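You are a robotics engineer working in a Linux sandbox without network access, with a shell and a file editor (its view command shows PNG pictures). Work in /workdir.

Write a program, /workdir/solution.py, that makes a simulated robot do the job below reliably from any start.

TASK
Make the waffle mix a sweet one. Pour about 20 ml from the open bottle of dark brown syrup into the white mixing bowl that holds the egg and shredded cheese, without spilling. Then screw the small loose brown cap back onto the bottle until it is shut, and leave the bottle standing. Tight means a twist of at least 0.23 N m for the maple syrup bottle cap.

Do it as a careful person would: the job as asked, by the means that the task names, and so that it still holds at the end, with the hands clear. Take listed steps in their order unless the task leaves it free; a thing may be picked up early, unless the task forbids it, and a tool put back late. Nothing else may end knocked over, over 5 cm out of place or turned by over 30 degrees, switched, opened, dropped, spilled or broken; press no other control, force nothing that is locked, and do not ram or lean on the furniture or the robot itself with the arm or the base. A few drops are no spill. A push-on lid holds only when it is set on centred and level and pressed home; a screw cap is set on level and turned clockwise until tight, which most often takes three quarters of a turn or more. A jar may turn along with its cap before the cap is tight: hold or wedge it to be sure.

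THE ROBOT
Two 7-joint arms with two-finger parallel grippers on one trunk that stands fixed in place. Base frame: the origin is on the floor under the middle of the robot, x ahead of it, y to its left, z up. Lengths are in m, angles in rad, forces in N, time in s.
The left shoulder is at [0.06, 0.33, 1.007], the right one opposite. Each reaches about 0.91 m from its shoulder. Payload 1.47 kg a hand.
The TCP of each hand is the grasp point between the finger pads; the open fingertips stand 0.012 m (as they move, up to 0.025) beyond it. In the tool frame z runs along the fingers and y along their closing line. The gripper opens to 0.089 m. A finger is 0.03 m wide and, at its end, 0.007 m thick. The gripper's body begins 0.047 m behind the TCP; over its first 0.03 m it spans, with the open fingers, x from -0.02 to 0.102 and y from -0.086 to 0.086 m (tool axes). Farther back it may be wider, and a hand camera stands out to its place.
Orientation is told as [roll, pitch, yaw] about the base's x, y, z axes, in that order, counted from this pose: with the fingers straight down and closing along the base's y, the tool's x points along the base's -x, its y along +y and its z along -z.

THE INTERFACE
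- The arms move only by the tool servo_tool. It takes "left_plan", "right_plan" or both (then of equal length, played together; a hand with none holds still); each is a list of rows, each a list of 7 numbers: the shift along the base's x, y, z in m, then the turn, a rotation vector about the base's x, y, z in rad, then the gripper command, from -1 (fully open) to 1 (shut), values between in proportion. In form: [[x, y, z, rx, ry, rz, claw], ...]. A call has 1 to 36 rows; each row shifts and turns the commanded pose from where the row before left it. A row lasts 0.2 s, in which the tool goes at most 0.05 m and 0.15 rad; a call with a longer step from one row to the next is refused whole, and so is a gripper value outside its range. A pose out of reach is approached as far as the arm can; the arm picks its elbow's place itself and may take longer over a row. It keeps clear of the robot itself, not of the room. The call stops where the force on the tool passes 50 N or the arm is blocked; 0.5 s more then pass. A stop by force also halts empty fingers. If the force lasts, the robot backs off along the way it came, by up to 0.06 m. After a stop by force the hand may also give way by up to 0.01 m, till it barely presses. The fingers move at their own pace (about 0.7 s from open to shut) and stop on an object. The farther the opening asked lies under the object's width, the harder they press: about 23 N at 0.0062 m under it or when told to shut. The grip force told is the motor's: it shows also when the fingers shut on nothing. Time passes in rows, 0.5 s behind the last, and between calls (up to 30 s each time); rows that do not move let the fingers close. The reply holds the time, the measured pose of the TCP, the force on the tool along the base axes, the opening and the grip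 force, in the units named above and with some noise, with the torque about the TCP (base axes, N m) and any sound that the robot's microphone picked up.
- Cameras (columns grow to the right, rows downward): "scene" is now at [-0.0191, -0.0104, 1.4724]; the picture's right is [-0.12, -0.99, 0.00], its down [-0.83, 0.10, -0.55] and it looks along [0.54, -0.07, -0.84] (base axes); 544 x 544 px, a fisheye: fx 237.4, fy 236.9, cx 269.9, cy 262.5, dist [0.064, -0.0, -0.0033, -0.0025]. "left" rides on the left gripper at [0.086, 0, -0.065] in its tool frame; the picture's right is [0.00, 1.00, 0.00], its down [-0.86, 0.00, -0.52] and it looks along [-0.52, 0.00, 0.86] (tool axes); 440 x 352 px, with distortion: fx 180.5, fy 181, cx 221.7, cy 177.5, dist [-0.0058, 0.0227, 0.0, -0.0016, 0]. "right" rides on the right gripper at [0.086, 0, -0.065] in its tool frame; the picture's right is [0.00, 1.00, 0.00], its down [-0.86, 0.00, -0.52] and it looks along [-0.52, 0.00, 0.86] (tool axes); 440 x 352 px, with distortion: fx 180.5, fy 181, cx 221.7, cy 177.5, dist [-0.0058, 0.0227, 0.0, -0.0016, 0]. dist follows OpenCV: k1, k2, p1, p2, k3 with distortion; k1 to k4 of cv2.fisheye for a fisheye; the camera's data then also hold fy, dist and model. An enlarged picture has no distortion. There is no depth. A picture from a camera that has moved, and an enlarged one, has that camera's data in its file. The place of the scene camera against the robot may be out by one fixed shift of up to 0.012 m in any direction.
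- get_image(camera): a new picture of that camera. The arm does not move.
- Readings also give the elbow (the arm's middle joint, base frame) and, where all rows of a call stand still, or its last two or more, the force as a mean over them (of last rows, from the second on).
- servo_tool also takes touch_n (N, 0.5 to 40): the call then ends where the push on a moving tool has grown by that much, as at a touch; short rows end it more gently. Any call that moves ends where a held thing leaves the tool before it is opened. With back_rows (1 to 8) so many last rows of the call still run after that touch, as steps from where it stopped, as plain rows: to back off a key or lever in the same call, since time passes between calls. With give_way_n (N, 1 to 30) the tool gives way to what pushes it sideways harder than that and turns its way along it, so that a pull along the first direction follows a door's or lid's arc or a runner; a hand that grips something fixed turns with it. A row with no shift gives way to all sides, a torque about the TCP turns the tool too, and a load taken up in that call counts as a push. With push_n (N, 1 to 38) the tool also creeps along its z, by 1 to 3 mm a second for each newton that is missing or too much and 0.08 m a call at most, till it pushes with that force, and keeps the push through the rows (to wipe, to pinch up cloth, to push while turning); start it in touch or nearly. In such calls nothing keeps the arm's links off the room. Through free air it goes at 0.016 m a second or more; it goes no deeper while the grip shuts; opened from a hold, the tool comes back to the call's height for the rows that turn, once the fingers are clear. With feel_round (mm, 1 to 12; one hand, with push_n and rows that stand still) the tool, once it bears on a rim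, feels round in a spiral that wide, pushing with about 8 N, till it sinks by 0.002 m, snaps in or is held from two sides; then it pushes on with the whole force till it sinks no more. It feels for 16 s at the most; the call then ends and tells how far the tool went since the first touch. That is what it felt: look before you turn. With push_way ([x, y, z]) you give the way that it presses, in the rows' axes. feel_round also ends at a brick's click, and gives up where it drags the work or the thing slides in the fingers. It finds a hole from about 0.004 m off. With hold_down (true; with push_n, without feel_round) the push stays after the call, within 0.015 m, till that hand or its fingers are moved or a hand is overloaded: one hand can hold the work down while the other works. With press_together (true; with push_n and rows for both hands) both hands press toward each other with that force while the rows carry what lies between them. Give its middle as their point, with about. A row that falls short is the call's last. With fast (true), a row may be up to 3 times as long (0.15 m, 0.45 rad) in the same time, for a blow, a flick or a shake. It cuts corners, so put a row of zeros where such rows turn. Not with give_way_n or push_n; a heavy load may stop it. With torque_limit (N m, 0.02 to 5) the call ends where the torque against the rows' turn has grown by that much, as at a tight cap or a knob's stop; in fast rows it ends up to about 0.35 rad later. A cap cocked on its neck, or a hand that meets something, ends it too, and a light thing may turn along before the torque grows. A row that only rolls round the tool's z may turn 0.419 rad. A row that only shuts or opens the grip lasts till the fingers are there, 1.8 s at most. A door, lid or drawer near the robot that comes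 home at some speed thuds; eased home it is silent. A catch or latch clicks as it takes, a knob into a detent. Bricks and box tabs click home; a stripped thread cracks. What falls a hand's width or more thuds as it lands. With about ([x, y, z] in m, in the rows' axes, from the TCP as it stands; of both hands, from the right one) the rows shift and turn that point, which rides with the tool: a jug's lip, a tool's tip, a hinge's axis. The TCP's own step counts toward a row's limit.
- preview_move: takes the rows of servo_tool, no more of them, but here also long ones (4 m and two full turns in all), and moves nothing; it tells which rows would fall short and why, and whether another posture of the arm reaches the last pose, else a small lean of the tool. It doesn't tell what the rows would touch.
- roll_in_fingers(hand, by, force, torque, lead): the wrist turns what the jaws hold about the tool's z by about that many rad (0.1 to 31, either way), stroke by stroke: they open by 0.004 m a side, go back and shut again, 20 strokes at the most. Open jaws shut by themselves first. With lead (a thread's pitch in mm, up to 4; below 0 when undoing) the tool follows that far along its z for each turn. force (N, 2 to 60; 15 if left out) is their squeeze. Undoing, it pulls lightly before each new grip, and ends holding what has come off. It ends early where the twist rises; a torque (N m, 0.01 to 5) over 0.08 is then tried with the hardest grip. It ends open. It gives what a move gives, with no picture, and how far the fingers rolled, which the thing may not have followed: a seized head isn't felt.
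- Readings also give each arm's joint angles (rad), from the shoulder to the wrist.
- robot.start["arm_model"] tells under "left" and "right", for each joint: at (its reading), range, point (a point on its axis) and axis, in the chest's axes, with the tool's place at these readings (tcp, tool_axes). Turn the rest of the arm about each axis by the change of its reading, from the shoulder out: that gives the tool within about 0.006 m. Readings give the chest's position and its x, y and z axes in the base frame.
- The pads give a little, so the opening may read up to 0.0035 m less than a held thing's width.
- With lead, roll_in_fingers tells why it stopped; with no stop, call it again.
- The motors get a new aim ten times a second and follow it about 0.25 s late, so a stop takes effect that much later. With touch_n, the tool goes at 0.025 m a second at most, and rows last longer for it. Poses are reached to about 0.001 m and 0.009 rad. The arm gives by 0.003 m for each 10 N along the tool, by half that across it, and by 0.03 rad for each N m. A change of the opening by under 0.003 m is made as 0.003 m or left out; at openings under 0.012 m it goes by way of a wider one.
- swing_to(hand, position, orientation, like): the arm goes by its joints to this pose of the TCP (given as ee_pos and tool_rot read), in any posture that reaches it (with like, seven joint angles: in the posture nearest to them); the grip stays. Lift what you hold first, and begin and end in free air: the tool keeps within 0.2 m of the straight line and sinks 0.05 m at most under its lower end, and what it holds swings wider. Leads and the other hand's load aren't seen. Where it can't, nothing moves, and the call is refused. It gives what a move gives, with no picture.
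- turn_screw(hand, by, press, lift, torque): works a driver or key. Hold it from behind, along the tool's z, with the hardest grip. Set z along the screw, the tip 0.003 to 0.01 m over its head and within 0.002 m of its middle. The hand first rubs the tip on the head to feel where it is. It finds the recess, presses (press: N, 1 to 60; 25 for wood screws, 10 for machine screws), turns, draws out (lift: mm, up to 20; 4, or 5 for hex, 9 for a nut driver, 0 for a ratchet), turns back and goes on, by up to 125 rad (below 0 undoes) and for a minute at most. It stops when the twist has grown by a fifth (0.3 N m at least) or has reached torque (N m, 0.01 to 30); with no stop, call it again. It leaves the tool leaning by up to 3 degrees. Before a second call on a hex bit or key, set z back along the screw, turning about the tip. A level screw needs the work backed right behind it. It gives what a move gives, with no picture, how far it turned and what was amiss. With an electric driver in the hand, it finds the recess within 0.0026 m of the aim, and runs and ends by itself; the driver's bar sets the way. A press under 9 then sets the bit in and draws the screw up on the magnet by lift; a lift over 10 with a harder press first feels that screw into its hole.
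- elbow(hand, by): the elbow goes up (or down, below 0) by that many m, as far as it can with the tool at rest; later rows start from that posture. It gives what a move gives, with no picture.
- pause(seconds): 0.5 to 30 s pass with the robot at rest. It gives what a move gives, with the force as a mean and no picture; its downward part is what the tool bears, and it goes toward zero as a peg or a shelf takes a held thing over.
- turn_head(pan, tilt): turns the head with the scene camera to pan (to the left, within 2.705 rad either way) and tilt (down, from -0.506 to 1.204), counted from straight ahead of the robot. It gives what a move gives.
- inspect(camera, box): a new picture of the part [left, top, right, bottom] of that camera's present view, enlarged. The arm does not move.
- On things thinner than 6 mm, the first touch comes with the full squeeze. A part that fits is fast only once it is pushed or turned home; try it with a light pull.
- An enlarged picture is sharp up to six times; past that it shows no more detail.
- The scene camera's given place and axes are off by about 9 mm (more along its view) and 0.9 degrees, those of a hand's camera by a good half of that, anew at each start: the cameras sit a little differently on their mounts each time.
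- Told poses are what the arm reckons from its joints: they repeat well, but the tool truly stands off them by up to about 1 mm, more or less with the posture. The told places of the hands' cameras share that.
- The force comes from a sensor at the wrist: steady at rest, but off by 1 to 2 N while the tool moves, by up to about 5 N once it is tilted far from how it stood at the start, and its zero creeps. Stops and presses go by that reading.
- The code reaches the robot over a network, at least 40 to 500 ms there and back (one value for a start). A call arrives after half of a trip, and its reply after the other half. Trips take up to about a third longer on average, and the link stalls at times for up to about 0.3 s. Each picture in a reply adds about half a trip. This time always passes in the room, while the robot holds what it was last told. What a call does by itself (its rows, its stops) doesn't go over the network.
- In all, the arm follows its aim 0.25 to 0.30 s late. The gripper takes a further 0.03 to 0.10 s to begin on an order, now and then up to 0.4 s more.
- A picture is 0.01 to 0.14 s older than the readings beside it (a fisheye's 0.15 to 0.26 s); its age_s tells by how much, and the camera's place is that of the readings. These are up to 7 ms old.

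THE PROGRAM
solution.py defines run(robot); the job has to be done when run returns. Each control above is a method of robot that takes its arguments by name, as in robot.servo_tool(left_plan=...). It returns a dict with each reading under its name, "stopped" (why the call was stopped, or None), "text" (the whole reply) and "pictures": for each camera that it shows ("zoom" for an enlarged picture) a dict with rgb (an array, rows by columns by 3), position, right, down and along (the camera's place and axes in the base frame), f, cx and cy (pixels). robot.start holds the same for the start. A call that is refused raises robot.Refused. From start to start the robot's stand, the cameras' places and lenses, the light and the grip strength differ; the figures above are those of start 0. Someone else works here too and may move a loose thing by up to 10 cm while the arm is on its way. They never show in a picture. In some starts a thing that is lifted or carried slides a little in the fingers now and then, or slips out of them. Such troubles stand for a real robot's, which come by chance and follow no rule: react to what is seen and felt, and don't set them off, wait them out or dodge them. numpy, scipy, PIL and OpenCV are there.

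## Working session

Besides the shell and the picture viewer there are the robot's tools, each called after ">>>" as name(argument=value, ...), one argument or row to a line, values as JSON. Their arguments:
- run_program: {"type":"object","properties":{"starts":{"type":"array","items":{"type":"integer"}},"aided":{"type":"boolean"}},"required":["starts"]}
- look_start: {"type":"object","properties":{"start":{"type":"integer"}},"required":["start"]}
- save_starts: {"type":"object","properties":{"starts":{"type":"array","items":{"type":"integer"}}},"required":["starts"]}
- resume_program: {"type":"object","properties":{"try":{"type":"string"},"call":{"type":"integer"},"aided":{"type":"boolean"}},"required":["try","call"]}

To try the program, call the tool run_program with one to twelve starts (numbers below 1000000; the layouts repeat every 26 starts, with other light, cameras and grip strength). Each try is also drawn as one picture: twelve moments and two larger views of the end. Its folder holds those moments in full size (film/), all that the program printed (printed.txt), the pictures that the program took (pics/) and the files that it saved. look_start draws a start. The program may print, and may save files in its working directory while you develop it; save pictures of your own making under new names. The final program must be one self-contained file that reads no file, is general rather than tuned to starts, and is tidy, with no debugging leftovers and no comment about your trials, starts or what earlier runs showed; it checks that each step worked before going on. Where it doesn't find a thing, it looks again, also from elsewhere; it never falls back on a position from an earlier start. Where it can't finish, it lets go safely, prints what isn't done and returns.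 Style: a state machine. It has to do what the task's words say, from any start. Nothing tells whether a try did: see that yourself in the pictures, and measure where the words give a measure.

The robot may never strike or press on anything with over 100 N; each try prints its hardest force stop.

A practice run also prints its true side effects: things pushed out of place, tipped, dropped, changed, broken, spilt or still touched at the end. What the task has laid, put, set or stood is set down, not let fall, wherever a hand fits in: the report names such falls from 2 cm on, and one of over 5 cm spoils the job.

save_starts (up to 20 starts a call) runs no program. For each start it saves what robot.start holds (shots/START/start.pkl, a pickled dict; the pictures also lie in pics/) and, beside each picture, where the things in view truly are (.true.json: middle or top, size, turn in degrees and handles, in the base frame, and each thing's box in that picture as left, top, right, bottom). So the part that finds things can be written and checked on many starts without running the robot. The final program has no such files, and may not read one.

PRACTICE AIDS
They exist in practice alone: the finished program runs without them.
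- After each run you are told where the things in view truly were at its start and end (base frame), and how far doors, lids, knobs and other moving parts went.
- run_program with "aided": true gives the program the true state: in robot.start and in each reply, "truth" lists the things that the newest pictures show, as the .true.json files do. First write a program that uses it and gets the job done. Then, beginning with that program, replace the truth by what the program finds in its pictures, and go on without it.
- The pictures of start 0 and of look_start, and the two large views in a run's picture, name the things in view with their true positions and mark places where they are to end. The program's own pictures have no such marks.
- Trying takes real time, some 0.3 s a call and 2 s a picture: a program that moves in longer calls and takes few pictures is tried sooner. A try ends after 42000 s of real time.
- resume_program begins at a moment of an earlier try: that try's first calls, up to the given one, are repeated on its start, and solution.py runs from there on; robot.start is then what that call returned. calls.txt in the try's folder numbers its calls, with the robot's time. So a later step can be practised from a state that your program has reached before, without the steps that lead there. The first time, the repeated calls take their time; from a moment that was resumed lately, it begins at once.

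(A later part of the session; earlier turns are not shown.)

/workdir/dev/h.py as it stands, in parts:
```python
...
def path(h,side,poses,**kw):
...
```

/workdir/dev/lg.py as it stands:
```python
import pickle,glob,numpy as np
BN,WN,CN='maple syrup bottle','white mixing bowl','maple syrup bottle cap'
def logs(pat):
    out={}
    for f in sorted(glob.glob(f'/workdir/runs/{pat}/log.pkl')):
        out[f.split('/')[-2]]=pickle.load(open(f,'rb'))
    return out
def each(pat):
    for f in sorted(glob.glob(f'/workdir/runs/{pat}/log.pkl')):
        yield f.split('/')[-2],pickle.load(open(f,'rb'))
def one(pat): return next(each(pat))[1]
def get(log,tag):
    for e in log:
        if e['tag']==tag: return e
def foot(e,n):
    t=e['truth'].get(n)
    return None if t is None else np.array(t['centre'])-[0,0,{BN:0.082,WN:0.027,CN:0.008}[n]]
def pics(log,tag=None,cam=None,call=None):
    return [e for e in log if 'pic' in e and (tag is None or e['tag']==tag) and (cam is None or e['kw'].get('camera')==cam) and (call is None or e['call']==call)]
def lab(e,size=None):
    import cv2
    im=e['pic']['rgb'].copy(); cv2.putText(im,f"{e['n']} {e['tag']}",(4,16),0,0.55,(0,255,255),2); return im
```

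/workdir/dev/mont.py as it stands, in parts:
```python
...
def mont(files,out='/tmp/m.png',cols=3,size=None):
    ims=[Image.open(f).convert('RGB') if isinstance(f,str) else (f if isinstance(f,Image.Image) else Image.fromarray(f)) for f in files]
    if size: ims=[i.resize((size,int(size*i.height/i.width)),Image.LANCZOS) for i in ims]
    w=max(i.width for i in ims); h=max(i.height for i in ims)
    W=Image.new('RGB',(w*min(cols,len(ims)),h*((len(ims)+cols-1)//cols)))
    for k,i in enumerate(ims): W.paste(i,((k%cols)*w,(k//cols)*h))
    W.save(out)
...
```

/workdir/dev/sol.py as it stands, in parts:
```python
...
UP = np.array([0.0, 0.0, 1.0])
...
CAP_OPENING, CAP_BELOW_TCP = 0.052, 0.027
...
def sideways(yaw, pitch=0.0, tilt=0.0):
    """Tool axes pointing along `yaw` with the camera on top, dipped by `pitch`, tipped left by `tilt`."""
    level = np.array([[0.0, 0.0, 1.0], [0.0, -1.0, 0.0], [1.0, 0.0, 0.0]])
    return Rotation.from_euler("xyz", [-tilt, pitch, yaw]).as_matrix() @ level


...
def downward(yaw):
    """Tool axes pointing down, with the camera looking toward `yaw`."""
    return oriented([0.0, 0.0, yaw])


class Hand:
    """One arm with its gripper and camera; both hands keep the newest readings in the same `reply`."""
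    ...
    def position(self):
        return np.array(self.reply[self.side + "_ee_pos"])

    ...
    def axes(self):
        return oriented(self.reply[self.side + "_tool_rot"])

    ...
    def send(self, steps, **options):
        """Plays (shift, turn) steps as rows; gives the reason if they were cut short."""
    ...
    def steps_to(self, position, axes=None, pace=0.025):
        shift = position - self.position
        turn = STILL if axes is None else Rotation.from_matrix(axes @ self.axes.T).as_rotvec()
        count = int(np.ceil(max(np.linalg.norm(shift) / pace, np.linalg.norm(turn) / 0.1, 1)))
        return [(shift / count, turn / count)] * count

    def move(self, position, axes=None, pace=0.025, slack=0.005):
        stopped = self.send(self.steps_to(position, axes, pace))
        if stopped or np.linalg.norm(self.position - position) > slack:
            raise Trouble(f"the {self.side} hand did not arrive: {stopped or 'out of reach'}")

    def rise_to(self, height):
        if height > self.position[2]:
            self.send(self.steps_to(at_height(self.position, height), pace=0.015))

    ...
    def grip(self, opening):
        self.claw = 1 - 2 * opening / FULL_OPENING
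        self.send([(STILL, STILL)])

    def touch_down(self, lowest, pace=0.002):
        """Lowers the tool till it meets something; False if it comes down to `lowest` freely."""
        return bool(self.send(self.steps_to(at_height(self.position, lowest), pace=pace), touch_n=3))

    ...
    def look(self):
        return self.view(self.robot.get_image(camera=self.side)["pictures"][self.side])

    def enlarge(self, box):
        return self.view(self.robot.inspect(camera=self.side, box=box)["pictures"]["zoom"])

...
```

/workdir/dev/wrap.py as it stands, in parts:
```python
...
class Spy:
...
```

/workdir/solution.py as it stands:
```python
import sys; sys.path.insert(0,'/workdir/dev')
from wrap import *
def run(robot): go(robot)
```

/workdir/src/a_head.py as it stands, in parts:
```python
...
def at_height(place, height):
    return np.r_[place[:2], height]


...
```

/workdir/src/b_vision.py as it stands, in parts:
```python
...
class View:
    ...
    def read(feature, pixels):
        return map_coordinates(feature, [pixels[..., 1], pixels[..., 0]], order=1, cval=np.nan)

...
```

View /tmp/m.png

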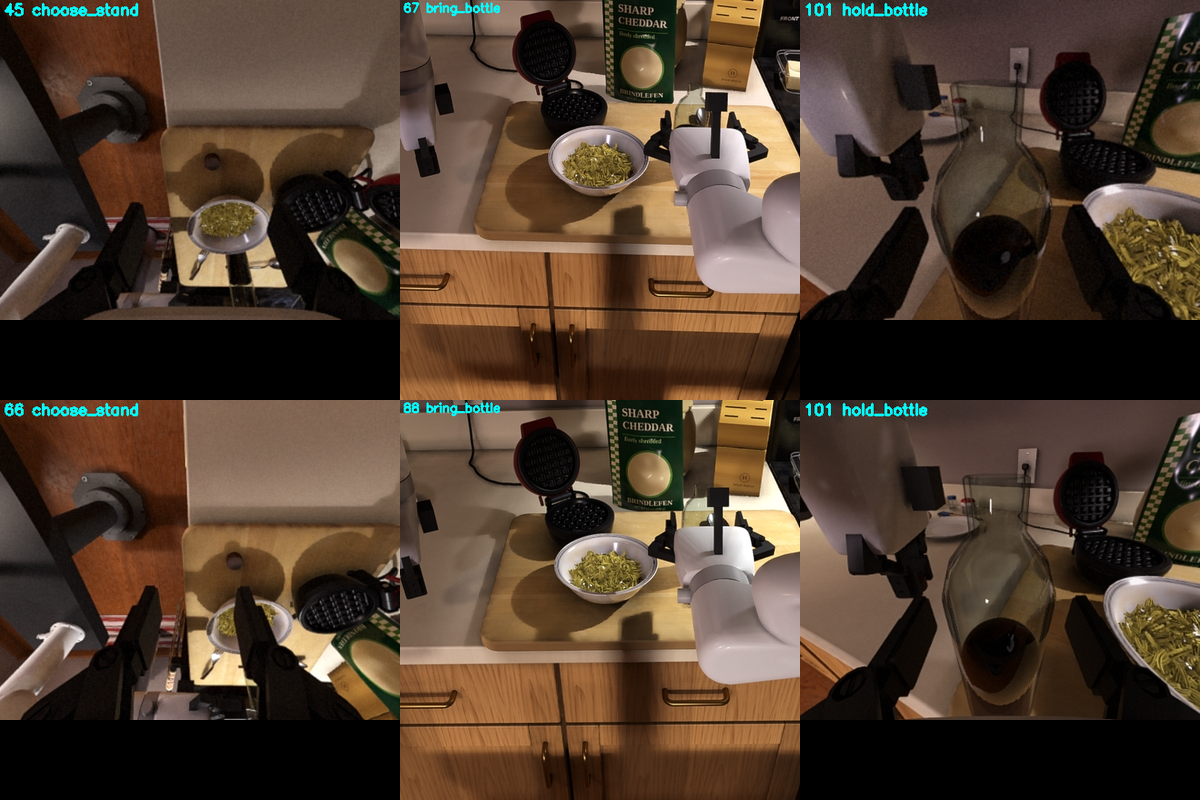

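>>> run_program(
  starts=[49,50,51,52,53,54,55,56,57,58,59,60],
  aided=true,
)

```text
start 49: the program ran to its end; ended at 204 s after 114 calls; force stops 0; side effects: none; picture: runs/027_start49/film.png
truly, at the start (base frame, m): maple syrup bottle middle [0.7, -0.13, 1.016], turned -90.0 degrees; white mixing bowl middle [0.665, 0.019, 0.961], turned -90.0 degrees
truly, at the end (base frame, m): maple syrup bottle middle [0.699, -0.129, 1.016], turned -102.0 degrees; white mixing bowl middle [0.665, 0.019, 0.961], turned -90.0 degrees; steel fork middle [0.602, -0.203, 0.942], turned 74.0 degrees; maple syrup bottle cap middle [0.699, -0.129, 1.094], turned -17.0 degrees; steel spoon middle [0.773, -0.199, 0.942], turned 12.0 degrees; wooden chopping board middle [0.721, -0.066, 0.924], turned -90.0 degrees; steel frying pan middle [0.711, -0.637, 0.965], turned -78.0 degrees
truly, parts that move: fourth counter drawer slides from 0 (shut) to 380 (open) mm: 0 at the start, 0 to 0 on the way, 0 at the end; waffle maker lid turns from 0 (shut) to 114 (open) degrees: 114 at the start, 114 to 114 on the way, 114 at the end; waffle maker switch slides from 0 (shut) to 12 (open) mm: 0 at the start, 0 to 0 on the way, 0 at the end; third counter drawer slides from 0 (shut) to 380 (open) mm: 0 at the start, 0 to 0 on the way, 0 at the end
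Poured 20.1 ml.

start 50: the program ran to its end; ended at 408 s after 311 calls; force stops 0; side effects: syrup/cap on the floor; picture: runs/027_start50/film.png
truly, at the start (base frame, m): maple syrup bottle middle [0.75, -0.13, 1.016], turned -90.0 degrees; white mixing bowl middle [0.715, 0.019, 0.961], turned -90.0 degrees; maple syrup bottle cap middle [0.68, 0.15, 0.942], turned -90.0 degrees
truly, at the end (base frame, m): maple syrup bottle middle [0.75, -0.13, 1.016], turned -86.0 degrees; white mixing bowl middle [0.715, 0.019, 0.961], turned -90.0 degrees; steel fork middle [0.652, -0.203, 0.942], turned 74.0 degrees; steel spoon middle [0.823, -0.199, 0.942], turned 12.0 degrees; wooden chopping board middle [0.771, -0.066, 0.924], turned -90.0 degrees; steel frying pan middle [0.761, -0.637, 0.965], turned -78.0 degrees
truly, parts that move: fourth counter drawer slides from 0 (shut) to 380 (open) mm: 0 at the start, 0 to 0 on the way, 0 at the end; waffle maker lid turns from 0 (shut) to 114 (open) degrees: 114 at the start, 114 to 114 on the way, 114 at the end; waffle maker switch slides from 0 (shut) to 12 (open) mm: 0 at the start, 0 to 0 on the way, 0 at the end; third counter drawer slides from 0 (shut) to 380 (open) mm: 0 at the start, 0 to 0 on the way, 0 at the end
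POUR: the bottle is not in its place between the fingers
FETCH_CAP: the left hand did not arrive: stopped in row 7 (left hand): the 
SEAT_CAP: the left hand did not arrive: stopped in row 7 (left hand): the h
FETCH_CAP: the left hand did not arrive: out of reach
FETCH_CAP: the cap is not where it was
Poured 19.7 ml.
Not done: the cap is not screwed on.
5 x FETCH_CAP: the cap is not where it was

start 51: the program ran to its end; ended at 255 s after 188 calls; force stops 0; side effects: none; picture: runs/027_start51/film.png
truly, at the start (base frame, m): maple syrup bottle middle [0.75, -0.13, 1.016], turned -90.0 degrees; white mixing bowl middle [0.715, 0.019, 0.961], turned -90.0 degrees; maple syrup bottle cap middle [0.68, 0.15, 0.942], turned -90.0 degrees
truly, at the end (base frame, m): maple syrup bottle middle [0.75, -0.13, 1.016], turned -79.0 degrees; white mixing bowl middle [0.715, 0.019, 0.961], turned -90.0 degrees; steel fork middle [0.652, -0.203, 0.942], turned 74.0 degrees; maple syrup bottle cap middle [0.75, -0.13, 1.094], turned -11.0 degrees; steel spoon middle [0.823, -0.199, 0.942], turned 12.0 degrees; wooden chopping board middle [0.771, -0.066, 0.924], turned -90.0 degrees; steel frying pan middle [0.761, -0.637, 0.965], turned -78.0 degrees
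truly, parts that move: fourth counter drawer slides from 0 (shut) to 380 (open) mm: 0 at the start, 0 to 0 on the way, 0 at the end; waffle maker lid turns from 0 (shut) to 114 (open) degrees: 114 at the start, 114 to 114 on the way, 114 at the end; waffle maker switch slides from 0 (shut) to 12 (open) mm: 0 at the start, 0 to 0 on the way, 0 at the end; third counter drawer slides from 0 (shut) to 380 (open) mm: 0 at the start, 0 to 0 on the way, 0 at the end
RETURN_BOTTLE: the bottle slipped out of the fingers
RETURN_BOTTLE: the bottle is not in its place between the fingers
Poured 20.5 ml.
2 x RETURN_BOTTLE: the bottle is not in its place

start 52: the program ran to its end; ended at 182 s after 114 calls; force stops 0; side effects: none; picture: runs/027_start52/film.png
truly, at the start (base frame, m): maple syrup bottle middle [0.75, -0.08, 1.016], turned -90.0 degrees; white mixing bowl middle [0.715, 0.069, 0.961], turned -90.0 degrees; maple syrup bottle cap middle [0.68, 0.2, 0.942], turned -90.0 degrees; steel fork middle [0.652, -0.153, 0.942], turned 74.0 degrees
truly, at the end (base frame, m): maple syrup bottle middle [0.75, -0.081, 1.016], turned -91.0 degrees; white mixing bowl middle [0.715, 0.069, 0.961], turned -90.0 degrees; steel fork middle [0.652, -0.153, 0.942], turned 74.0 degrees; maple syrup bottle cap middle [0.75, -0.081, 1.094], turned -10.0 degrees; steel frying pan middle [0.761, -0.587, 0.965], turned -78.0 degrees; steel spoon middle [0.823, -0.149, 0.942], turned 12.0 degrees
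truly, parts that move: fourth counter drawer slides from 0 (shut) to 380 (open) mm: 0 at the start, 0 to 0 on the way, 0 at the end; waffle maker lid turns from 0 (shut) to 114 (open) degrees: 114 at the start, 114 to 114 on the way, 114 at the end; waffle maker switch slides from 0 (shut) to 12 (open) mm: 0 at the start, 0 to 0 on the way, 0 at the end; third counter drawer slides from 0 (shut) to 380 (open) mm: 0 at the start, 0 to 0 on the way, 0 at the end
Poured 20.0 ml.

start 53: the program ran to its end; ended at 181 s after 114 calls; force stops 0; side effects: none; picture: runs/027_start53/film.png
truly, at the start (base frame, m): maple syrup bottle middle [0.7, -0.13, 1.016], turned -90.0 degrees; white mixing bowl middle [0.665, 0.019, 0.961], turned -90.0 degrees; maple syrup bottle cap middle [0.63, 0.15, 0.942], turned -90.0 degrees
truly, at the end (base frame, m): maple syrup bottle middle [0.7, -0.132, 1.016], turned -91.0 degrees; white mixing bowl middle [0.665, 0.019, 0.961], turned -90.0 degrees; steel fork middle [0.602, -0.203, 0.942], turned 74.0 degrees; maple syrup bottle cap middle [0.7, -0.132, 1.094], turned -18.0 degrees; steel spoon middle [0.773, -0.199, 0.942], turned 12.0 degrees; wooden chopping board middle [0.721, -0.066, 0.924], turned -90.0 degrees; steel frying pan middle [0.711, -0.637, 0.965], turned -78.0 degrees
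truly, parts that move: fourth counter drawer slides from 0 (shut) to 380 (open) mm: 0 at the start, 0 to 0 on the way, 0 at the end; waffle maker lid turns from 0 (shut) to 114 (open) degrees: 114 at the start, 114 to 114 on the way, 114 at the end; waffle maker switch slides from 0 (shut) to 12 (open) mm: 0 at the start, 0 to 0 on the way, 0 at the end; third counter drawer slides from 0 (shut) to 380 (open) mm: 0 at the start, 0 to 0 on the way, 0 at the end
Poured 18.6 ml.

start 54: the program ran to its end; ended at 200 s after 115 calls; force stops 0; side effects: none; picture: runs/027_start54/film.png
truly, at the start (base frame, m): maple syrup bottle middle [0.75, -0.13, 1.016], turned -90.0 degrees; white mixing bowl middle [0.715, 0.019, 0.961], turned -90.0 degrees; steel fork middle [0.652, -0.203, 0.942], turned 74.0 degrees
truly, at the end (base frame, m): maple syrup bottle middle [0.75, -0.129, 1.016], turned -89.0 degrees; white mixing bowl middle [0.715, 0.019, 0.961], turned -90.0 degrees; steel fork middle [0.652, -0.203, 0.942], turned 74.0 degrees; maple syrup bottle cap middle [0.75, -0.129, 1.094], turned -18.0 degrees; steel spoon middle [0.823, -0.199, 0.942], turned 12.0 degrees; wooden chopping board middle [0.771, -0.066, 0.924], turned -90.0 degrees; steel frying pan middle [0.761, -0.637, 0.965], turned -78.0 degrees
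truly, parts that move: fourth counter drawer slides from 0 (shut) to 380 (open) mm: 0 at the start, 0 to 0 on the way, 0 at the end; waffle maker lid turns from 0 (shut) to 114 (open) degrees: 114 at the start, 114 to 114 on the way, 114 at the end; waffle maker switch slides from 0 (shut) to 12 (open) mm: 0 at the start, 0 to 0 on the way, 0 at the end; third counter drawer slides from 0 (shut) to 380 (open) mm: 0 at the start, 0 to 0 on the way, 0 at the end
Poured 20.8 ml.

start 55: the program ran to its end; ended at 210 s after 114 calls; force stops 0; side effects: none; picture: runs/027_start55/film.png
truly, at the start (base frame, m): maple syrup bottle middle [0.75, -0.08, 1.016], turned -90.0 degrees; white mixing bowl middle [0.715, 0.069, 0.961], turned -90.0 degrees; maple syrup bottle cap middle [0.68, 0.2, 0.942], turned -90.0 degrees
truly, at the end (base frame, m): maple syrup bottle middle [0.746, -0.079, 1.016], turned -99.0 degrees; white mixing bowl middle [0.715, 0.069, 0.961], turned -90.0 degrees; steel fork middle [0.652, -0.153, 0.942], turned 74.0 degrees; maple syrup bottle cap middle [0.746, -0.079, 1.094], turned -18.0 degrees; steel frying pan middle [0.761, -0.587, 0.965], turned -78.0 degrees; steel spoon middle [0.823, -0.149, 0.942], turned 12.0 degrees
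truly, parts that move: fourth counter drawer slides from 0 (shut) to 380 (open) mm: 0 at the start, 0 to 0 on the way, 0 at the end; waffle maker lid turns from 0 (shut) to 114 (open) degrees: 114 at the start, 114 to 114 on the way, 114 at the end; waffle maker switch slides from 0 (shut) to 12 (open) mm: 0 at the start, 0 to 0 on the way, 0 at the end; third counter drawer slides from 0 (shut) to 380 (open) mm: 0 at the start, 0 to 0 on the way, 0 at the end
Poured 19.5 ml.

start 56: the program ran to its end; ended at 542 s after 382 calls; force stops 0; side effects: none; picture: runs/027_start56/film.png
truly, at the start (base frame, m): maple syrup bottle middle [0.7, -0.13, 1.016], turned -90.0 degrees; white mixing bowl middle [0.665, 0.019, 0.961], turned -90.0 degrees; maple syrup bottle cap middle [0.63, 0.15, 0.942], turned -90.0 degrees; steel fork middle [0.602, -0.203, 0.942], turned 74.0 degrees
truly, at the end (base frame, m): maple syrup bottle middle [0.592, 0.16, 1.016], turned -77.0 degrees; white mixing bowl middle [0.665, 0.019, 0.961], turned -90.0 degrees; steel fork middle [0.602, -0.203, 0.942], turned 74.0 degrees; maple syrup bottle cap middle [0.646, 0.311, 0.922], turned -13.0 degrees; steel spoon middle [0.773, -0.199, 0.942], turned 12.0 degrees; wooden chopping board middle [0.721, -0.066, 0.924], turned -90.0 degrees; steel frying pan middle [0.711, -0.637, 0.965], turned -78.0 degrees
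truly, parts that move: fourth counter drawer slides from 0 (shut) to 380 (open) mm: 0 at the start, 0 to 0 on the way, 0 at the end; waffle maker lid turns from 0 (shut) to 114 (open) degrees: 114 at the start, 114 to 114 on the way, 114 at the end; waffle maker switch slides from 0 (shut) to 12 (open) mm: 0 at the start, 0 to 0 on the way, 0 at the end; third counter drawer slides from 0 (shut) to 380 (open) mm: 0 at the start, 0 to 0 on the way, 0 at the end
POUR: the bottle is not in its place between the fingers
POUR: the bottle slipped out of the fingers
FETCH_CAP: the left hand did not arrive: stopped in row 7 (left hand): the 
BRING_BOTTLE: the bottle is not in its place between the fingers
BRING_BOTTLE: the bottle slipped out of the fingers
HOLD_BOTTLE: the right hand did not arrive: stopped in row 3 (left hand): t
FETCH_CAP: the cap is not in the fingers
SEAT_CAP: the cap does not go over the neck as it is held
Poured 20.8 ml.
Not done: the cap is not screwed on.
2 x BRING_BOTTLE: the bottle slipped out of the f

start 57: the program ran to its end; ended at 397 s after 227 calls; force stops 0; side effects: none; picture: runs/027_start57/film.png
truly, at the start (base frame, m): maple syrup bottle middle [0.75, -0.13, 1.016], turned -90.0 degrees; white mixing bowl middle [0.715, 0.019, 0.961], turned -90.0 degrees; steel fork middle [0.652, -0.203, 0.942], turned 74.0 degrees
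truly, at the end (base frame, m): maple syrup bottle middle [0.753, -0.132, 1.016], turned -78.0 degrees; white mixing bowl middle [0.715, 0.019, 0.961], turned -90.0 degrees; steel fork middle [0.652, -0.203, 0.942], turned 74.0 degrees; maple syrup bottle cap middle [0.753, -0.132, 1.094], turned -25.0 degrees; steel spoon middle [0.823, -0.199, 0.942], turned 12.0 degrees; wooden chopping board middle [0.771, -0.066, 0.924], turned -90.0 degrees; steel frying pan middle [0.761, -0.637, 0.965], turned -78.0 degrees
truly, parts that move: fourth counter drawer slides from 0 (shut) to 380 (open) mm: 0 at the start, 0 to 0 on the way, 0 at the end; waffle maker lid turns from 0 (shut) to 114 (open) degrees: 114 at the start, 114 to 114 on the way, 114 at the end; waffle maker switch slides from 0 (shut) to 12 (open) mm: 0 at the start, 0 to 0 on the way, 0 at the end; third counter drawer slides from 0 (shut) to 380 (open) mm: 0 at the start, 0 to 0 on the way, 0 at the end
FETCH_CAP: the left hand did not arrive: stopped in row 7 (left hand): the 
RETURN_BOTTLE: the bottle slipped out of the fingers
RETURN_BOTTLE: the bottle is not in its place between the fingers
Poured 19.8 ml.
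2 x RETURN_BOTTLE: the bottle slipped out of the

start 58: the program ran to its end; ended at 672 s after 451 calls; force stops 0; side effects: none; picture: runs/027_start58/film.png
truly, at the start (base frame, m): maple syrup bottle middle [0.75, -0.08, 1.016], turned -90.0 degrees; white mixing bowl middle [0.715, 0.069, 0.961], turned -90.0 degrees; maple syrup bottle cap middle [0.68, 0.2, 0.942], turned -90.0 degrees
truly, at the end (base frame, m): maple syrup bottle middle [0.751, -0.079, 1.016], turned -100.0 degrees; white mixing bowl middle [0.715, 0.069, 0.961], turned -90.0 degrees; steel fork middle [0.652, -0.153, 0.942], turned 74.0 degrees; maple syrup bottle cap middle [0.704, 0.395, 0.928], turned 137.0 degrees; steel frying pan middle [0.761, -0.587, 0.965], turned -78.0 degrees; steel spoon middle [0.823, -0.15, 0.942], turned 12.0 degrees
truly, parts that move: fourth counter drawer slides from 0 (shut) to 380 (open) mm: 0 at the start, 0 to 0 on the way, 0 at the end; waffle maker lid turns from 0 (shut) to 114 (open) degrees: 114 at the start, 114 to 114 on the way, 114 at the end; waffle maker switch slides from 0 (shut) to 12 (open) mm: 0 at the start, 0 to 0 on the way, 0 at the end; third counter drawer slides from 0 (shut) to 380 (open) mm: 0 at the start, 0 to 0 on the way, 0 at the end
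FETCH_CAP: the left hand did not arrive: stopped in row 7 (left hand): the 
FETCH_CAP: the looks from different sides disagree
SEAT_CAP: the cap does not go over the neck as it is held
BRING_BOTTLE: the bottle slipped out of the fingers
BRING_BOTTLE: the bottle is not in its place between the fingers
SEAT_CAP: the left hand did not arrive: stopped in row 6 (left hand): the h
FETCH_CAP: the cap is not where it was
Poured 18.6 ml.
Not done: the cap is not screwed on.
2 x FETCH_CAP: the looks from different sides dis
2 x FETCH_CAP: the cap is not where it was

start 59: the program ran to its end; ended at 379 s after 279 calls; force stops 0; side effects: none; picture: runs/027_start59/film.png
truly, at the start (base frame, m): maple syrup bottle middle [0.7, -0.13, 1.016], turned -90.0 degrees; white mixing bowl middle [0.665, 0.019, 0.961], turned -90.0 degrees; maple syrup bottle cap middle [0.63, 0.15, 0.942], turned -90.0 degrees
truly, at the end (base frame, m): maple syrup bottle middle [0.701, -0.13, 1.016], turned -77.0 degrees; white mixing bowl middle [0.665, 0.019, 0.961], turned -90.0 degrees; steel fork middle [0.602, -0.203, 0.942], turned 74.0 degrees; maple syrup bottle cap middle [0.701, -0.13, 1.094], turned -27.0 degrees; steel spoon middle [0.773, -0.199, 0.942], turned 12.0 degrees; wooden chopping board middle [0.721, -0.066, 0.924], turned -90.0 degrees; steel frying pan middle [0.711, -0.637, 0.965], turned -78.0 degrees
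truly, parts that move: fourth counter drawer slides from 0 (shut) to 380 (open) mm: 0 at the start, 0 to 0 on the way, 0 at the end; waffle maker lid turns from 0 (shut) to 114 (open) degrees: 114 at the start, 114 to 114 on the way, 114 at the end; waffle maker switch slides from 0 (shut) to 12 (open) mm: 0 at the start, 0 to 0 on the way, 0 at the end; third counter drawer slides from 0 (shut) to 380 (open) mm: 0 at the start, 0 to 0 on the way, 0 at the end
BRING_BOTTLE: the bottle is not in its place between the fingers
BRING_BOTTLE: the bottle slipped out of the fingers
SEAT_CAP: the left hand did not arrive: stopped in row 4 (left hand): the h
Poured 20.0 ml.
2 x BRING_BOTTLE: the bottle is not in its place 
2 x BRING_BOTTLE: the bottle slipped out of the f

start 60: the program ran to its end; ended at 201 s after 132 calls; force stops 0; side effects: none; picture: runs/027_start60/film.png
truly, at the start (base frame, m): maple syrup bottle middle [0.75, -0.13, 1.016], turned -90.0 degrees; white mixing bowl middle [0.715, 0.019, 0.961], turned -90.0 degrees
truly, at the end (base frame, m): maple syrup bottle middle [0.75, -0.131, 1.016], turned -78.0 degrees; white mixing bowl middle [0.715, 0.019, 0.961], turned -90.0 degrees; steel fork middle [0.652, -0.203, 0.942], turned 74.0 degrees; maple syrup bottle cap middle [0.75, -0.131, 1.094], turned -18.0 degrees; steel spoon middle [0.823, -0.199, 0.942], turned 12.0 degrees; wooden chopping board middle [0.771, -0.066, 0.924], turned -90.0 degrees; steel frying pan middle [0.761, -0.637, 0.965], turned -78.0 degrees
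truly, parts that move: fourth counter drawer slides from 0 (shut) to 380 (open) mm: 0 at the start, 0 to 0 on the way, 0 at the end; waffle maker lid turns from 0 (shut) to 114 (open) degrees: 114 at the start, 114 to 114 on the way, 114 at the end; waffle maker switch slides from 0 (shut) to 12 (open) mm: 0 at the start, 0 to 0 on the way, 0 at the end; third counter drawer slides from 0 (shut) to 380 (open) mm: 0 at the start, 0 to 0 on the way, 0 at the end
Poured 19.2 ml.
```

```bash
cd /workdir; cp dev/safe_v1.py solution.py; cat > dev/t20.py <<'EOF'
import sys; sys.path.insert(0,'/workdir/dev')
from lg import *
np.set_printoptions(precision=3,suppress=True,linewidth=200)
for name,log in each(sys.argv[1]):
    held=False; t0=None; out=[]
    for k,e in enumerate(log):
        r=e['read']
        if 'left_opening' not in r: continue
        h=r['left_finger_force']>3 and abs(r['left_opening']-0.028)<0.004
        if h and not held: t0=r['time_s']
        opened=e['call']=='roll_in_fingers' or (e['call']=='servo_tool' and e['kw'].get('left_plan',[[1]])[-1][-1]<0.9)
        if held and not h and not opened:
            later=[x for x in log[k:k+40] if CN in x['seen'] and x['read'].get('time_s',0)>r['time_s']+2]
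            c=later[0]['truth'][CN] if later else None
            out.append(f"   n{e['n']} {e['tag']} after {r['time_s']-t0:.1f}s L {np.array(r['left_ee_pos'])} F {np.array(r['left_force'])} open {r['left_opening']} f {r['left_finger_force']} was tilt {log[k-1]['truth'][CN]['tilt']} -> {c and (c['centre'],c['tilt'])}")
        held=h
    if out: print(name); print('\n'.join(out))
EOF
python3 dev/t20.py '02[567]*'; for s in 50 56 58; do echo == $s; grep -vE '^-- (recover|survey|return_bottle|hold_bottle|bring|choose)' runs/027_start$s/dev.txt | cut -c1-110 | sed -n '7,60p' | grep -v '^--'; done
```

```text
025_start47
   n204 bring_bottle after 15.0s L [0.596 0.292 1.148] F [-0.7  0.   0.7] open 0.0281 f 0.0 was tilt 180 -> ([0.693, 0.325, 0.922], 180)
   n242 fetch_cap after 1.6s L [0.692 0.323 1.001] F [-0.9  0.3  0.4] open 0.0283 f 0.3 was tilt 180 -> ([0.697, 0.324, 0.922], 180)
   n386 choose_stand after 7.5s L [0.595 0.293 1.149] F [-0.7 -0.3  0.5] open 0.0084 f 2.7 was tilt 180 -> None
027_start50
   n82 fetch_cap after 3.3s L [0.684 0.318 0.983] F [-0.1  0.3 -0.1] open 0.0 f 21.6 was tilt 0 -> ([0.686, 0.272, 0.922], 0)
   n142 seat_cap after 32.6s L [0.629 0.305 1.147] F [-0.1 -0.2 -0.3] open 0.0 f 23.1 was tilt 0 -> None
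027_start56
   n104 fetch_cap after 3.4s L [0.642 0.3   0.984] F [-0.2  0.   0.2] open 0.0 f 22.4 was tilt 0 -> ([0.712, 0.295, 0.922], 180)
   n229 hold_bottle after 95.7s L [0.646 0.313 0.985] F [-0.2 -0.4  0. ] open 0.0 f 21.4 was tilt 180 -> ([0.636, 0.328, 0.922], 180)
   n280 fetch_cap after 1.3s L [0.635 0.327 0.985] F [-0.1  0.1  0. ] open 0.0 f 17.3 was tilt 180 -> ([0.635, 0.329, 0.922], 180)
027_start57
   n61 fetch_cap after 3.9s L [0.685 0.324 0.981] F [ 0.4 -0.2 -0.2] open 0.0 f 19.8 was tilt 0 -> ([0.689, 0.302, 0.922], 0)
027_start58
   n61 fetch_cap after 3.2s L [0.693 0.358 0.984] F [-0.2 -0.1  0.1] open 0.0 f 20.8 was tilt 0 -> ([0.724, 0.296, 0.922], 180)
   n364 seat_cap after 186.1s L [0.676 0.357 1.039] F [ 0.5 -0.5  0.1] open 0.0 f 22.6 was tilt 180 -> ([0.704, 0.395, 0.928], 90)
027_start59
   n150 seat_cap after 103.3s L [0.625 0.312 1.045] F [0.1 0.4 0.5] open 0.0 f 20.8 was tilt 0 -> ([0.635, 0.318, 0.922], 0)
== 50
POUR: the bottle is not in its place between the fingers
gauge level 75.6 poured 0.0 [ 0.3 -0.7 -0.2]
gauge level 66.6 poured 19.7 [ 1.  -0.3 -0.4]
stand [-85.5 150.   -0.4]
FETCH_CAP: the left hand did not arrive: stopped in row 7 (left hand): the held thing left the tool; the comma
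stand [-85.5 156.1  -0.4]
cal L [ 1.1  3.3 -0. ] cap in tool [ 1.6  0.4 27.6]
hold err [-0.4  0.7 -0.4]
seat feels 0 [] cap-bottle [ 54. 152.  23.] 0
SEAT_CAP: the left hand did not arrive: stopped in row 7 (left hand): the held thing left the tool; the comman
stand [-85.5 156.1  -0.4]
FETCH_CAP: the left hand did not arrive: out of reach
stand [-85.5 156.   -0.4]
FETCH_CAP: the cap is not where it was
stand [-85.5 154.1  -0.4]
FETCH_CAP: the cap is not where it was
stand [-85.5 154.1  -0.4]
FETCH_CAP: the cap is not where it was
stand [-85.5 156.1  -0.4]
FETCH_CAP: the cap is not where it was
stand [-85.5 154.   -0.4]
FETCH_CAP: the cap is not where it was
Poured 19.7 ml.
Not done: the cap is not screwed on.
== 56
POUR: the bottle is not in its place between the fingers
gauge level 74.9 poured 0.0 [ 1.8 -2.4  0.7]
POUR: the bottle slipped out of the fingers
gauge level 74.9 poured 0.0 [ 1.9 -2.9  0.7]
gauge level 65.4 poured 20.8 [ 2.2 -2.7  1.1]
stand [-78.  131.6   1.1]
FETCH_CAP: the left hand did not arrive: stopped in row 7 (left hand): the held thing left the tool; the comma
stand [-74.  143.6   1.1]
cal L [ 8.8  5.3 -0. ] cap in tool [ 0.8 -0.4 28. ]
BRING_BOTTLE: the bottle is not in its place between the fingers
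BRING_BOTTLE: the bottle slipped out of the fingers
BRING_BOTTLE: the bottle slipped out of the fingers
HOLD_BOTTLE: the right hand did not arrive: stopped in row 3 (left hand): the held thing left the tool; the co
stand [-74.  135.5   1.1]
FETCH_CAP: the cap is not in the fingers
stand [-74.  141.6   1.1]
cal L [ 9.3  4.6 -0. ] cap in tool [ 0.3 -0.4 27.9]
hold err [1.6 0.3 0.1]
seat feels 5 [array([-6.2, -2.6, -0.6]), array([ 0.4, -0. , -0.5]), array([ 6.3, -1.1, -0.2]), array([ 3.3, -0
SEAT_CAP: the cap does not go over the neck as it is held
Poured 20.8 ml.
Not done: the cap is not screwed on.
== 58
gauge level 82.2 poured 18.6 [ 1.6  1.2 -0.8]
stand [-77.3 138.9  -0.8]
FETCH_CAP: the left hand did not arrive: stopped in row 7 (left hand): the held thing left the tool; the comma
stand [-75.3 145.1  -0.8]
FETCH_CAP: the looks from different sides disagree
stand [-75.3 141.   -0.8]
FETCH_CAP: the looks from different sides disagree
stand [-75.3 141.   -0.8]
cal L [9.3 3.2 0. ] cap in tool [-1.   0.4 26.6]
hold err [ 1.   0.6 -1.8]
seat feels 5 [array([-5.6, -3.6,  0.4]), array([-0.3, -0.5,  0.5]), array([ 5.4, -0.5,  0.4]), array([3.7, 1.4
SEAT_CAP: the cap does not go over the neck as it is held
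stand [-75.3 145.   -0.8]
cal L [8.7 2.9 0. ] cap in tool [-0.3 -0.5 26.7]
BRING_BOTTLE: the bottle slipped out of the fingers
BRING_BOTTLE: the bottle is not in its place between the fingers
hold err [ 1.1  0.1 -0.8]
seat feels 5 [array([-7. , -3.1,  0.5]), array([0.1, 0.4, 0.6]), array([-1.1, -6.2,  0.6]), array([3. , 1.3, 0
SEAT_CAP: the left hand did not arrive: stopped in row 6 (left hand): the held thing left the tool; the comman
stand [-75.3 151.   -0.8]
FETCH_CAP: the cap is not where it was
stand [-75.3 141.   -0.8]
FETCH_CAP: the cap is not where it was
Poured 18.6 ml.
Not done: the cap is not screwed on.
```

```bash
cd /workdir; sed -n '60,74p' runs/027_start58/calls.txt | cut -c1-110; cat > solution.py <<'EOF'
import sys; sys.path.insert(0,'/workdir/dev')
from sol import *
def run(robot):
    L=Hand(robot,'left',dict(robot.start)); L.claw=-0.17
    print([j['range'] for j in robot.start['arm_model']['left']['joints']] if 'arm_model' in robot.start and 'joints' in robot.start['arm_model']['left'] else str(robot.start.get('arm_model'))[:300])
    P=np.array([0.68,0.37,1.0])
    for yaw in (0.0,-0.5,-1.0):
        try:
            L.move(P+[-0.1,0,0.05],slack=0.1); L.move(P,sideways(yaw,np.pi/2),slack=0.1)
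            for pitch in (90,60,35,20,10):
                s=L.send(L.steps_to(P,sideways(yaw,np.radians(pitch))))
                err=Rotation.from_matrix(L.axes@sideways(yaw,np.radians(pitch)).T).magnitude()
                print(yaw,pitch,round(np.linalg.norm(L.position-P)*1000),round(err,2),np.round(L.reply['left_joint angles'],1),np.round(L.reply['left_elbow'],2),(s or '')[:60])
            L.send(L.steps_to(P,sideways(yaw,np.pi/2)))
        except Trouble as t: print(t)
EOF
```

```text
60 72.5 s servo_tool
61 74.7 s servo_tool
62 75.9 s servo_tool
63 78.3 s servo_tool
64 79.3 s servo_tool
65 82.4 s servo_tool
66 83.2 s servo_tool
67 84.7 s servo_tool
68 86.7 s servo_tool
69 87.8 s turn_head
70 87.9 s get_image
71 88.0 s inspect
72 90.7 s servo_tool
73 90.8 s get_image
74 90.9 s inspect
```

>>> resume_program(
  try="027_start58",
  call=72,
  aided=true,
)

```text
start 58: the program ran to its end; ended at 137 s after 24 calls; force stops 0; side effects: none; picture: runs/028_start58/film.png
truly, at the start (base frame, m): maple syrup bottle middle [0.75, -0.08, 1.016], turned -90.0 degrees; white mixing bowl middle [0.715, 0.069, 0.961], turned -90.0 degrees; maple syrup bottle cap middle [0.68, 0.2, 0.942], turned -90.0 degrees
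truly, at the end (base frame, m): maple syrup bottle middle [0.75, -0.08, 1.016], turned -100.0 degrees; white mixing bowl middle [0.715, 0.069, 0.961], turned -90.0 degrees; maple syrup bottle cap middle [0.724, 0.296, 0.922], turned 154.0 degrees; steel fork middle [0.652, -0.153, 0.942], turned 74.0 degrees; third counter drawer middle [0.808, 0.375, 0.758], slid to 0.0 (shut 0.0, open 0.38); wooden chopping board middle [0.771, -0.016, 0.924], turned -90.0 degrees; mini waffle maker middle [0.87, 0.124, 0.964], turned -56.0 degrees; steel spoon middle [0.823, -0.149, 0.942], turned 12.0 degrees; waffle maker lid middle [0.96, 0.185, 1.044], turned to 114.0 degrees (shut 0.0, open 114.0); side plate middle [0.972, 0.56, 0.924], turned -90.0 degrees; fourth counter drawer middle [0.808, -0.074, 0.758], slid to 0.0 (shut 0.0, open 0.38)
truly, parts that move: fourth counter drawer slides from 0 (shut) to 380 (open) mm: 0 at the start, 0 to 0 on the way, 0 at the end; waffle maker lid turns from 0 (shut) to 114 (open) degrees: 114 at the start, 114 to 114 on the way, 114 at the end; third counter drawer slides from 0 (shut) to 380 (open) mm: 0 at the start, 0 to 0 on the way, 0 at the end
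{'left': {'at': [0.71, -0.32934, -0.1316, 1.66068, -0.04294, 1.80764, -2.56633], 'range': [[-3.05433, 3.05433], [-2.02458, 2.05949], [-3.05433, 3.05433], [-0.05236, 3.15905], [-3.05433, 3.05433], [-1.65806, 3.10669], [-3.05433, 3.05433]], 'point': [[0.06, 0.33, 0.0], [0.06, 0.33, 0.0], [-0.0119, 0.3
0.0 90 1 0.01 [-0.3  0.5  0.3  1.2 -0.1  1.4  0. ] [0.25 0.36 1.23] 
0.0 60 2 0.0 [-0.4  0.2  0.3  2.  -0.   0.5 -0. ] [0.16 0.35 1.29] 
0.0 35 1 0.01 [-0.7  0.2  0.7  2.3  0.3 -0.2 -0.4] [0.15 0.37 1.29] 
0.0 20 1 0.01 [-0.8  0.4  0.8  2.4  0.1 -0.7 -0.3] [0.18 0.41 1.27] 
0.0 10 1 0.01 [-0.8  0.5  0.8  2.3 -0.  -1.  -0.3] [0.21 0.43 1.24] 
-0.5 90 2 0.01 [-0.2  0.5  0.2  1.2 -0.1  1.4 -0.5] [0.25 0.36 1.23] 
-0.5 60 1 0.01 [-0.4  0.2  0.3  1.9  0.4  0.7 -0.9] [0.17 0.36 1.28] 
-0.5 35 1 0.0 [-0.6  0.2  0.5  2.   1.3  0.5 -1.8] [0.15 0.37 1.29] 
-0.5 20 1 0.0 [-0.7  0.2  0.5  2.1  1.8  0.6 -2.3] [0.15 0.38 1.29] 
-0.5 10 1 0.01 [-0.8  0.2  0.5  2.1  2.   0.8 -2.5] [0.16 0.39 1.28] 
-1.0 90 1 0.01 [-0.2  0.5  0.3  1.2 -0.1  1.4 -1. ] [0.25 0.36 1.23] 
-1.0 60 0 0.0 [-0.6  0.4  0.4  1.6  0.4  1.  -1.4] [0.2  0.39 1.26] 
-1.0 35 0 0.01 [-0.8  0.4  0.5  1.8  0.9  1.  -1.8] [0.19 0.42 1.26] 
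-1.0 20 2 0.01 [-0.9  0.5  0.6  1.8  1.2  1.1 -2.1] [0.19 0.44 1.25] 
-1.0 10 1 0.01 [-1.   0.5  0.7  1.8  1.3  1.1 -2.2] [0.19 0.47 1.24]
```

```bash
cd /workdir; cat > solution.py <<'EOF'
import sys; sys.path.insert(0,'/workdir/dev')
from wrap import *
np.set_printoptions(precision=3)
def run(robot):
    r=Spy(robot); L=Hand(r,'left',dict(robot.start)); L.grip(CAP_OPENING)
    def truth(tag):
        L.look(); t=r.truth[CN]; print(tag,t['centre'],t['tilt'],'L',L.position,L.opening,L.reply['left_force']); return np.array(t['centre'])
    P=np.array([0.675,0.37,0.914])
    try:
        c=np.array([0.724,0.296,0.922])
        for stroke,(pitch,off) in enumerate(((8,0.0),(8,0.004))):
            ax=downward(np.pi)
            L.move(at_height(c,1.02)-[0.086,0,0],ax,slack=0.05); c=truth('above')
            L.enlarge([150,30,290,142])
            g=c+[off,0,0]
            L.move(at_height(g,0.97),ax); L.touch_down(0.91); L.move(at_height(g,L.position[2]+0.0045),ax); L.grip(0.0)
            L.move(at_height(g,0.975)); truth('lifted')
            ax=sideways(0,np.radians(pitch))
            L.move(P+0.06*UP,ax); truth('tipped')
            print(L.touch_down(0.915)); truth('down')
            L.grip(CAP_OPENING); truth('open')
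            L.rise_to(0.98); c=truth('risen')
        L.move(at_height(c,1.02)-[0.086,0,0],downward(np.pi),slack=0.05); truth('end')
    except Trouble as t: print(t)
    pickle.dump(r.log,open('log.pkl','wb'))
EOF
```

```text
(no output)
```

>>> resume_program(
  try="027_start58",
  call=72,
  aided=true,
)

```text
start 58: the program ran to its end; ended at 104 s after 9 calls; force stops 0; side effects: none; picture: runs/029_start58/film.png
truly, at the start (base frame, m): maple syrup bottle middle [0.75, -0.08, 1.016], turned -90.0 degrees; white mixing bowl middle [0.715, 0.069, 0.961], turned -90.0 degrees; maple syrup bottle cap middle [0.68, 0.2, 0.942], turned -90.0 degrees
truly, at the end (base frame, m): maple syrup bottle middle [0.75, -0.08, 1.016], turned -100.0 degrees; white mixing bowl middle [0.715, 0.069, 0.961], turned -90.0 degrees; maple syrup bottle cap middle [0.724, 0.289, 0.922], turned 154.0 degrees; steel fork middle [0.652, -0.153, 0.942], turned 74.0 degrees; mini waffle maker middle [0.87, 0.124, 0.964], turned -56.0 degrees; third counter drawer middle [0.808, 0.375, 0.758], slid to 0.0 (shut 0.0, open 0.38); waffle maker lid middle [0.96, 0.185, 1.044], turned to 114.0 degrees (shut 0.0, open 114.0); wooden chopping board middle [0.771, -0.016, 0.924], turned -90.0 degrees; steel spoon middle [0.823, -0.149, 0.942], turned 12.0 degrees; side plate middle [0.972, 0.56, 0.924], turned -90.0 degrees; waffle maker cord middle [1.123, 0.28, 0.936]; shredded cheese bag middle [1.012, -0.006, 1.027]; fourth counter drawer middle [0.808, -0.074, 0.758], slid to 0.0 (shut 0.0, open 0.38)
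truly, parts that move: fourth counter drawer slides from 0 (shut) to 380 (open) mm: 0 at the start, 0 to 0 on the way, 0 at the end; third counter drawer slides from 0 (shut) to 380 (open) mm: 0 at the start, 0 to 0 on the way, 0 at the end; waffle maker lid turns from 0 (shut) to 114 (open) degrees: 114 at the start, 114 to 114 on the way, 114 at the end
above [0.724, 0.296, 0.922] 180 L [0.638 0.296 1.02 ] 0.0515 [-0.2, 0.0, -0.1]
the left hand did not arrive: stopped in row 1 (left hand): the held thing left the tool; the commanded pose is now the measured one
```

```bash
cd /workdir; python3 - <<'EOF'
import sys; sys.path.insert(0,'/workdir/dev')
from lg import *; from mont import mont
log=one('029*')
for e in log:
    r=e['read']; print(e['n'],e['call'],r['left_ee_pos'],r['left_opening'],r['left_finger_force'],r['left_force'],(r['stopped'] or '')[:50],e['truth'][CN]['centre'])
mont([lab(e) for e in pics(log)],cols=3,size=440)
EOF
```

```text
1 servo_tool [0.421, 0.3599, 1.1999] 0.0515 0.2 [0.2, 0.1, -0.2]  [0.724, 0.296, 0.922]
2 servo_tool [0.6379, 0.2958, 1.0203] 0.0515 0.2 [-0.2, 0.0, -0.1]  [0.724, 0.296, 0.922]Traceback (most recent call last):
  File "<stdin>", line 5, in <module>
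KeyError: 'left_ee_pos'
```

View /tmp/m.png

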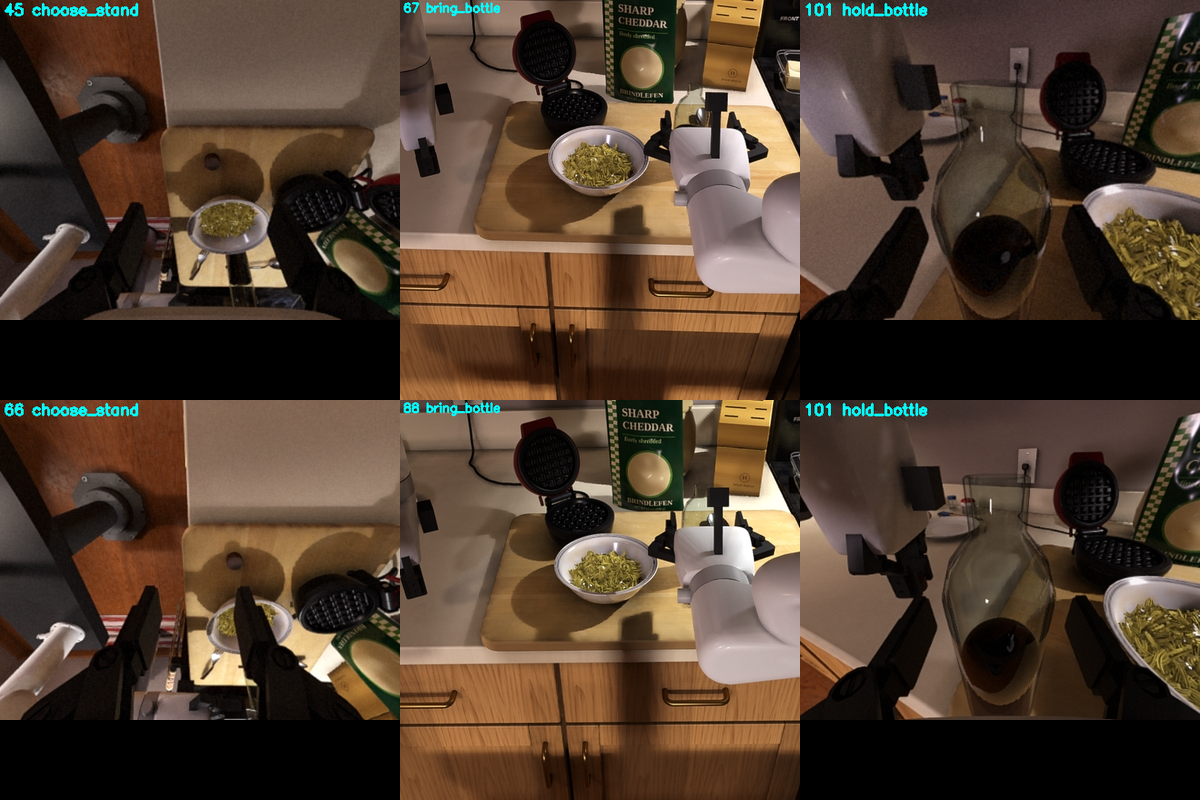

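```bash
cd /workdir; python3 - <<'EOF'
import sys; sys.path.insert(0,'/workdir/dev')
from lg import *; from mont import mont
log=one('029*')
for e in log:
    r=e['read']
    if 'left_ee_pos' in r: print(e['n'],e['call'],r['left_ee_pos'],r['left_opening'],r['left_finger_force'],r['left_force'],(r['stopped'] or '')[:50],e['truth'][CN]['centre'])
EOF
```

```text
1 servo_tool [0.421, 0.3599, 1.1999] 0.0515 0.2 [0.2, 0.1, -0.2]  [0.724, 0.296, 0.922]
2 servo_tool [0.6379, 0.2958, 1.0203] 0.0515 0.2 [-0.2, 0.0, -0.1]  [0.724, 0.296, 0.922]
5 servo_tool [0.7243, 0.2955, 0.9709] 0.0515 0.1 [-0.2, -0.1, 0.7]  [0.724, 0.296, 0.922]
6 servo_tool [0.724, 0.2958, 0.9483] 0.0521 0.1 [-0.2, 0.0, 0.8] stopped in row 14 (left hand): the force on the to [0.724, 0.296, 0.922]
7 servo_tool [0.724, 0.2953, 0.9526] 0.0515 0.0 [-0.1, -0.2, 0.1]  [0.724, 0.296, 0.922]
8 servo_tool [0.7237, 0.2962, 0.9541] 0.0 21.6 [-0.4, -0.3, 3.3]  [0.724, 0.289, 0.922]
9 servo_tool [0.7234, 0.296, 0.972] 0.0 22.9 [-0.1, 0.1, -0.4] stopped in row 1 (left hand): the held thing left  [0.724, 0.289, 0.922]
```

```bash
cd /workdir; python3 - <<'EOF'
s=open('solution.py').read()
s=s.replace("            g=c+[off,0,0]\n","            g=c+[off,0,0]\n            if stroke==0: ax=downward(-np.pi/2)\n")
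open('solution.py','w').write(s)
EOF
```

```text
(no output)
```

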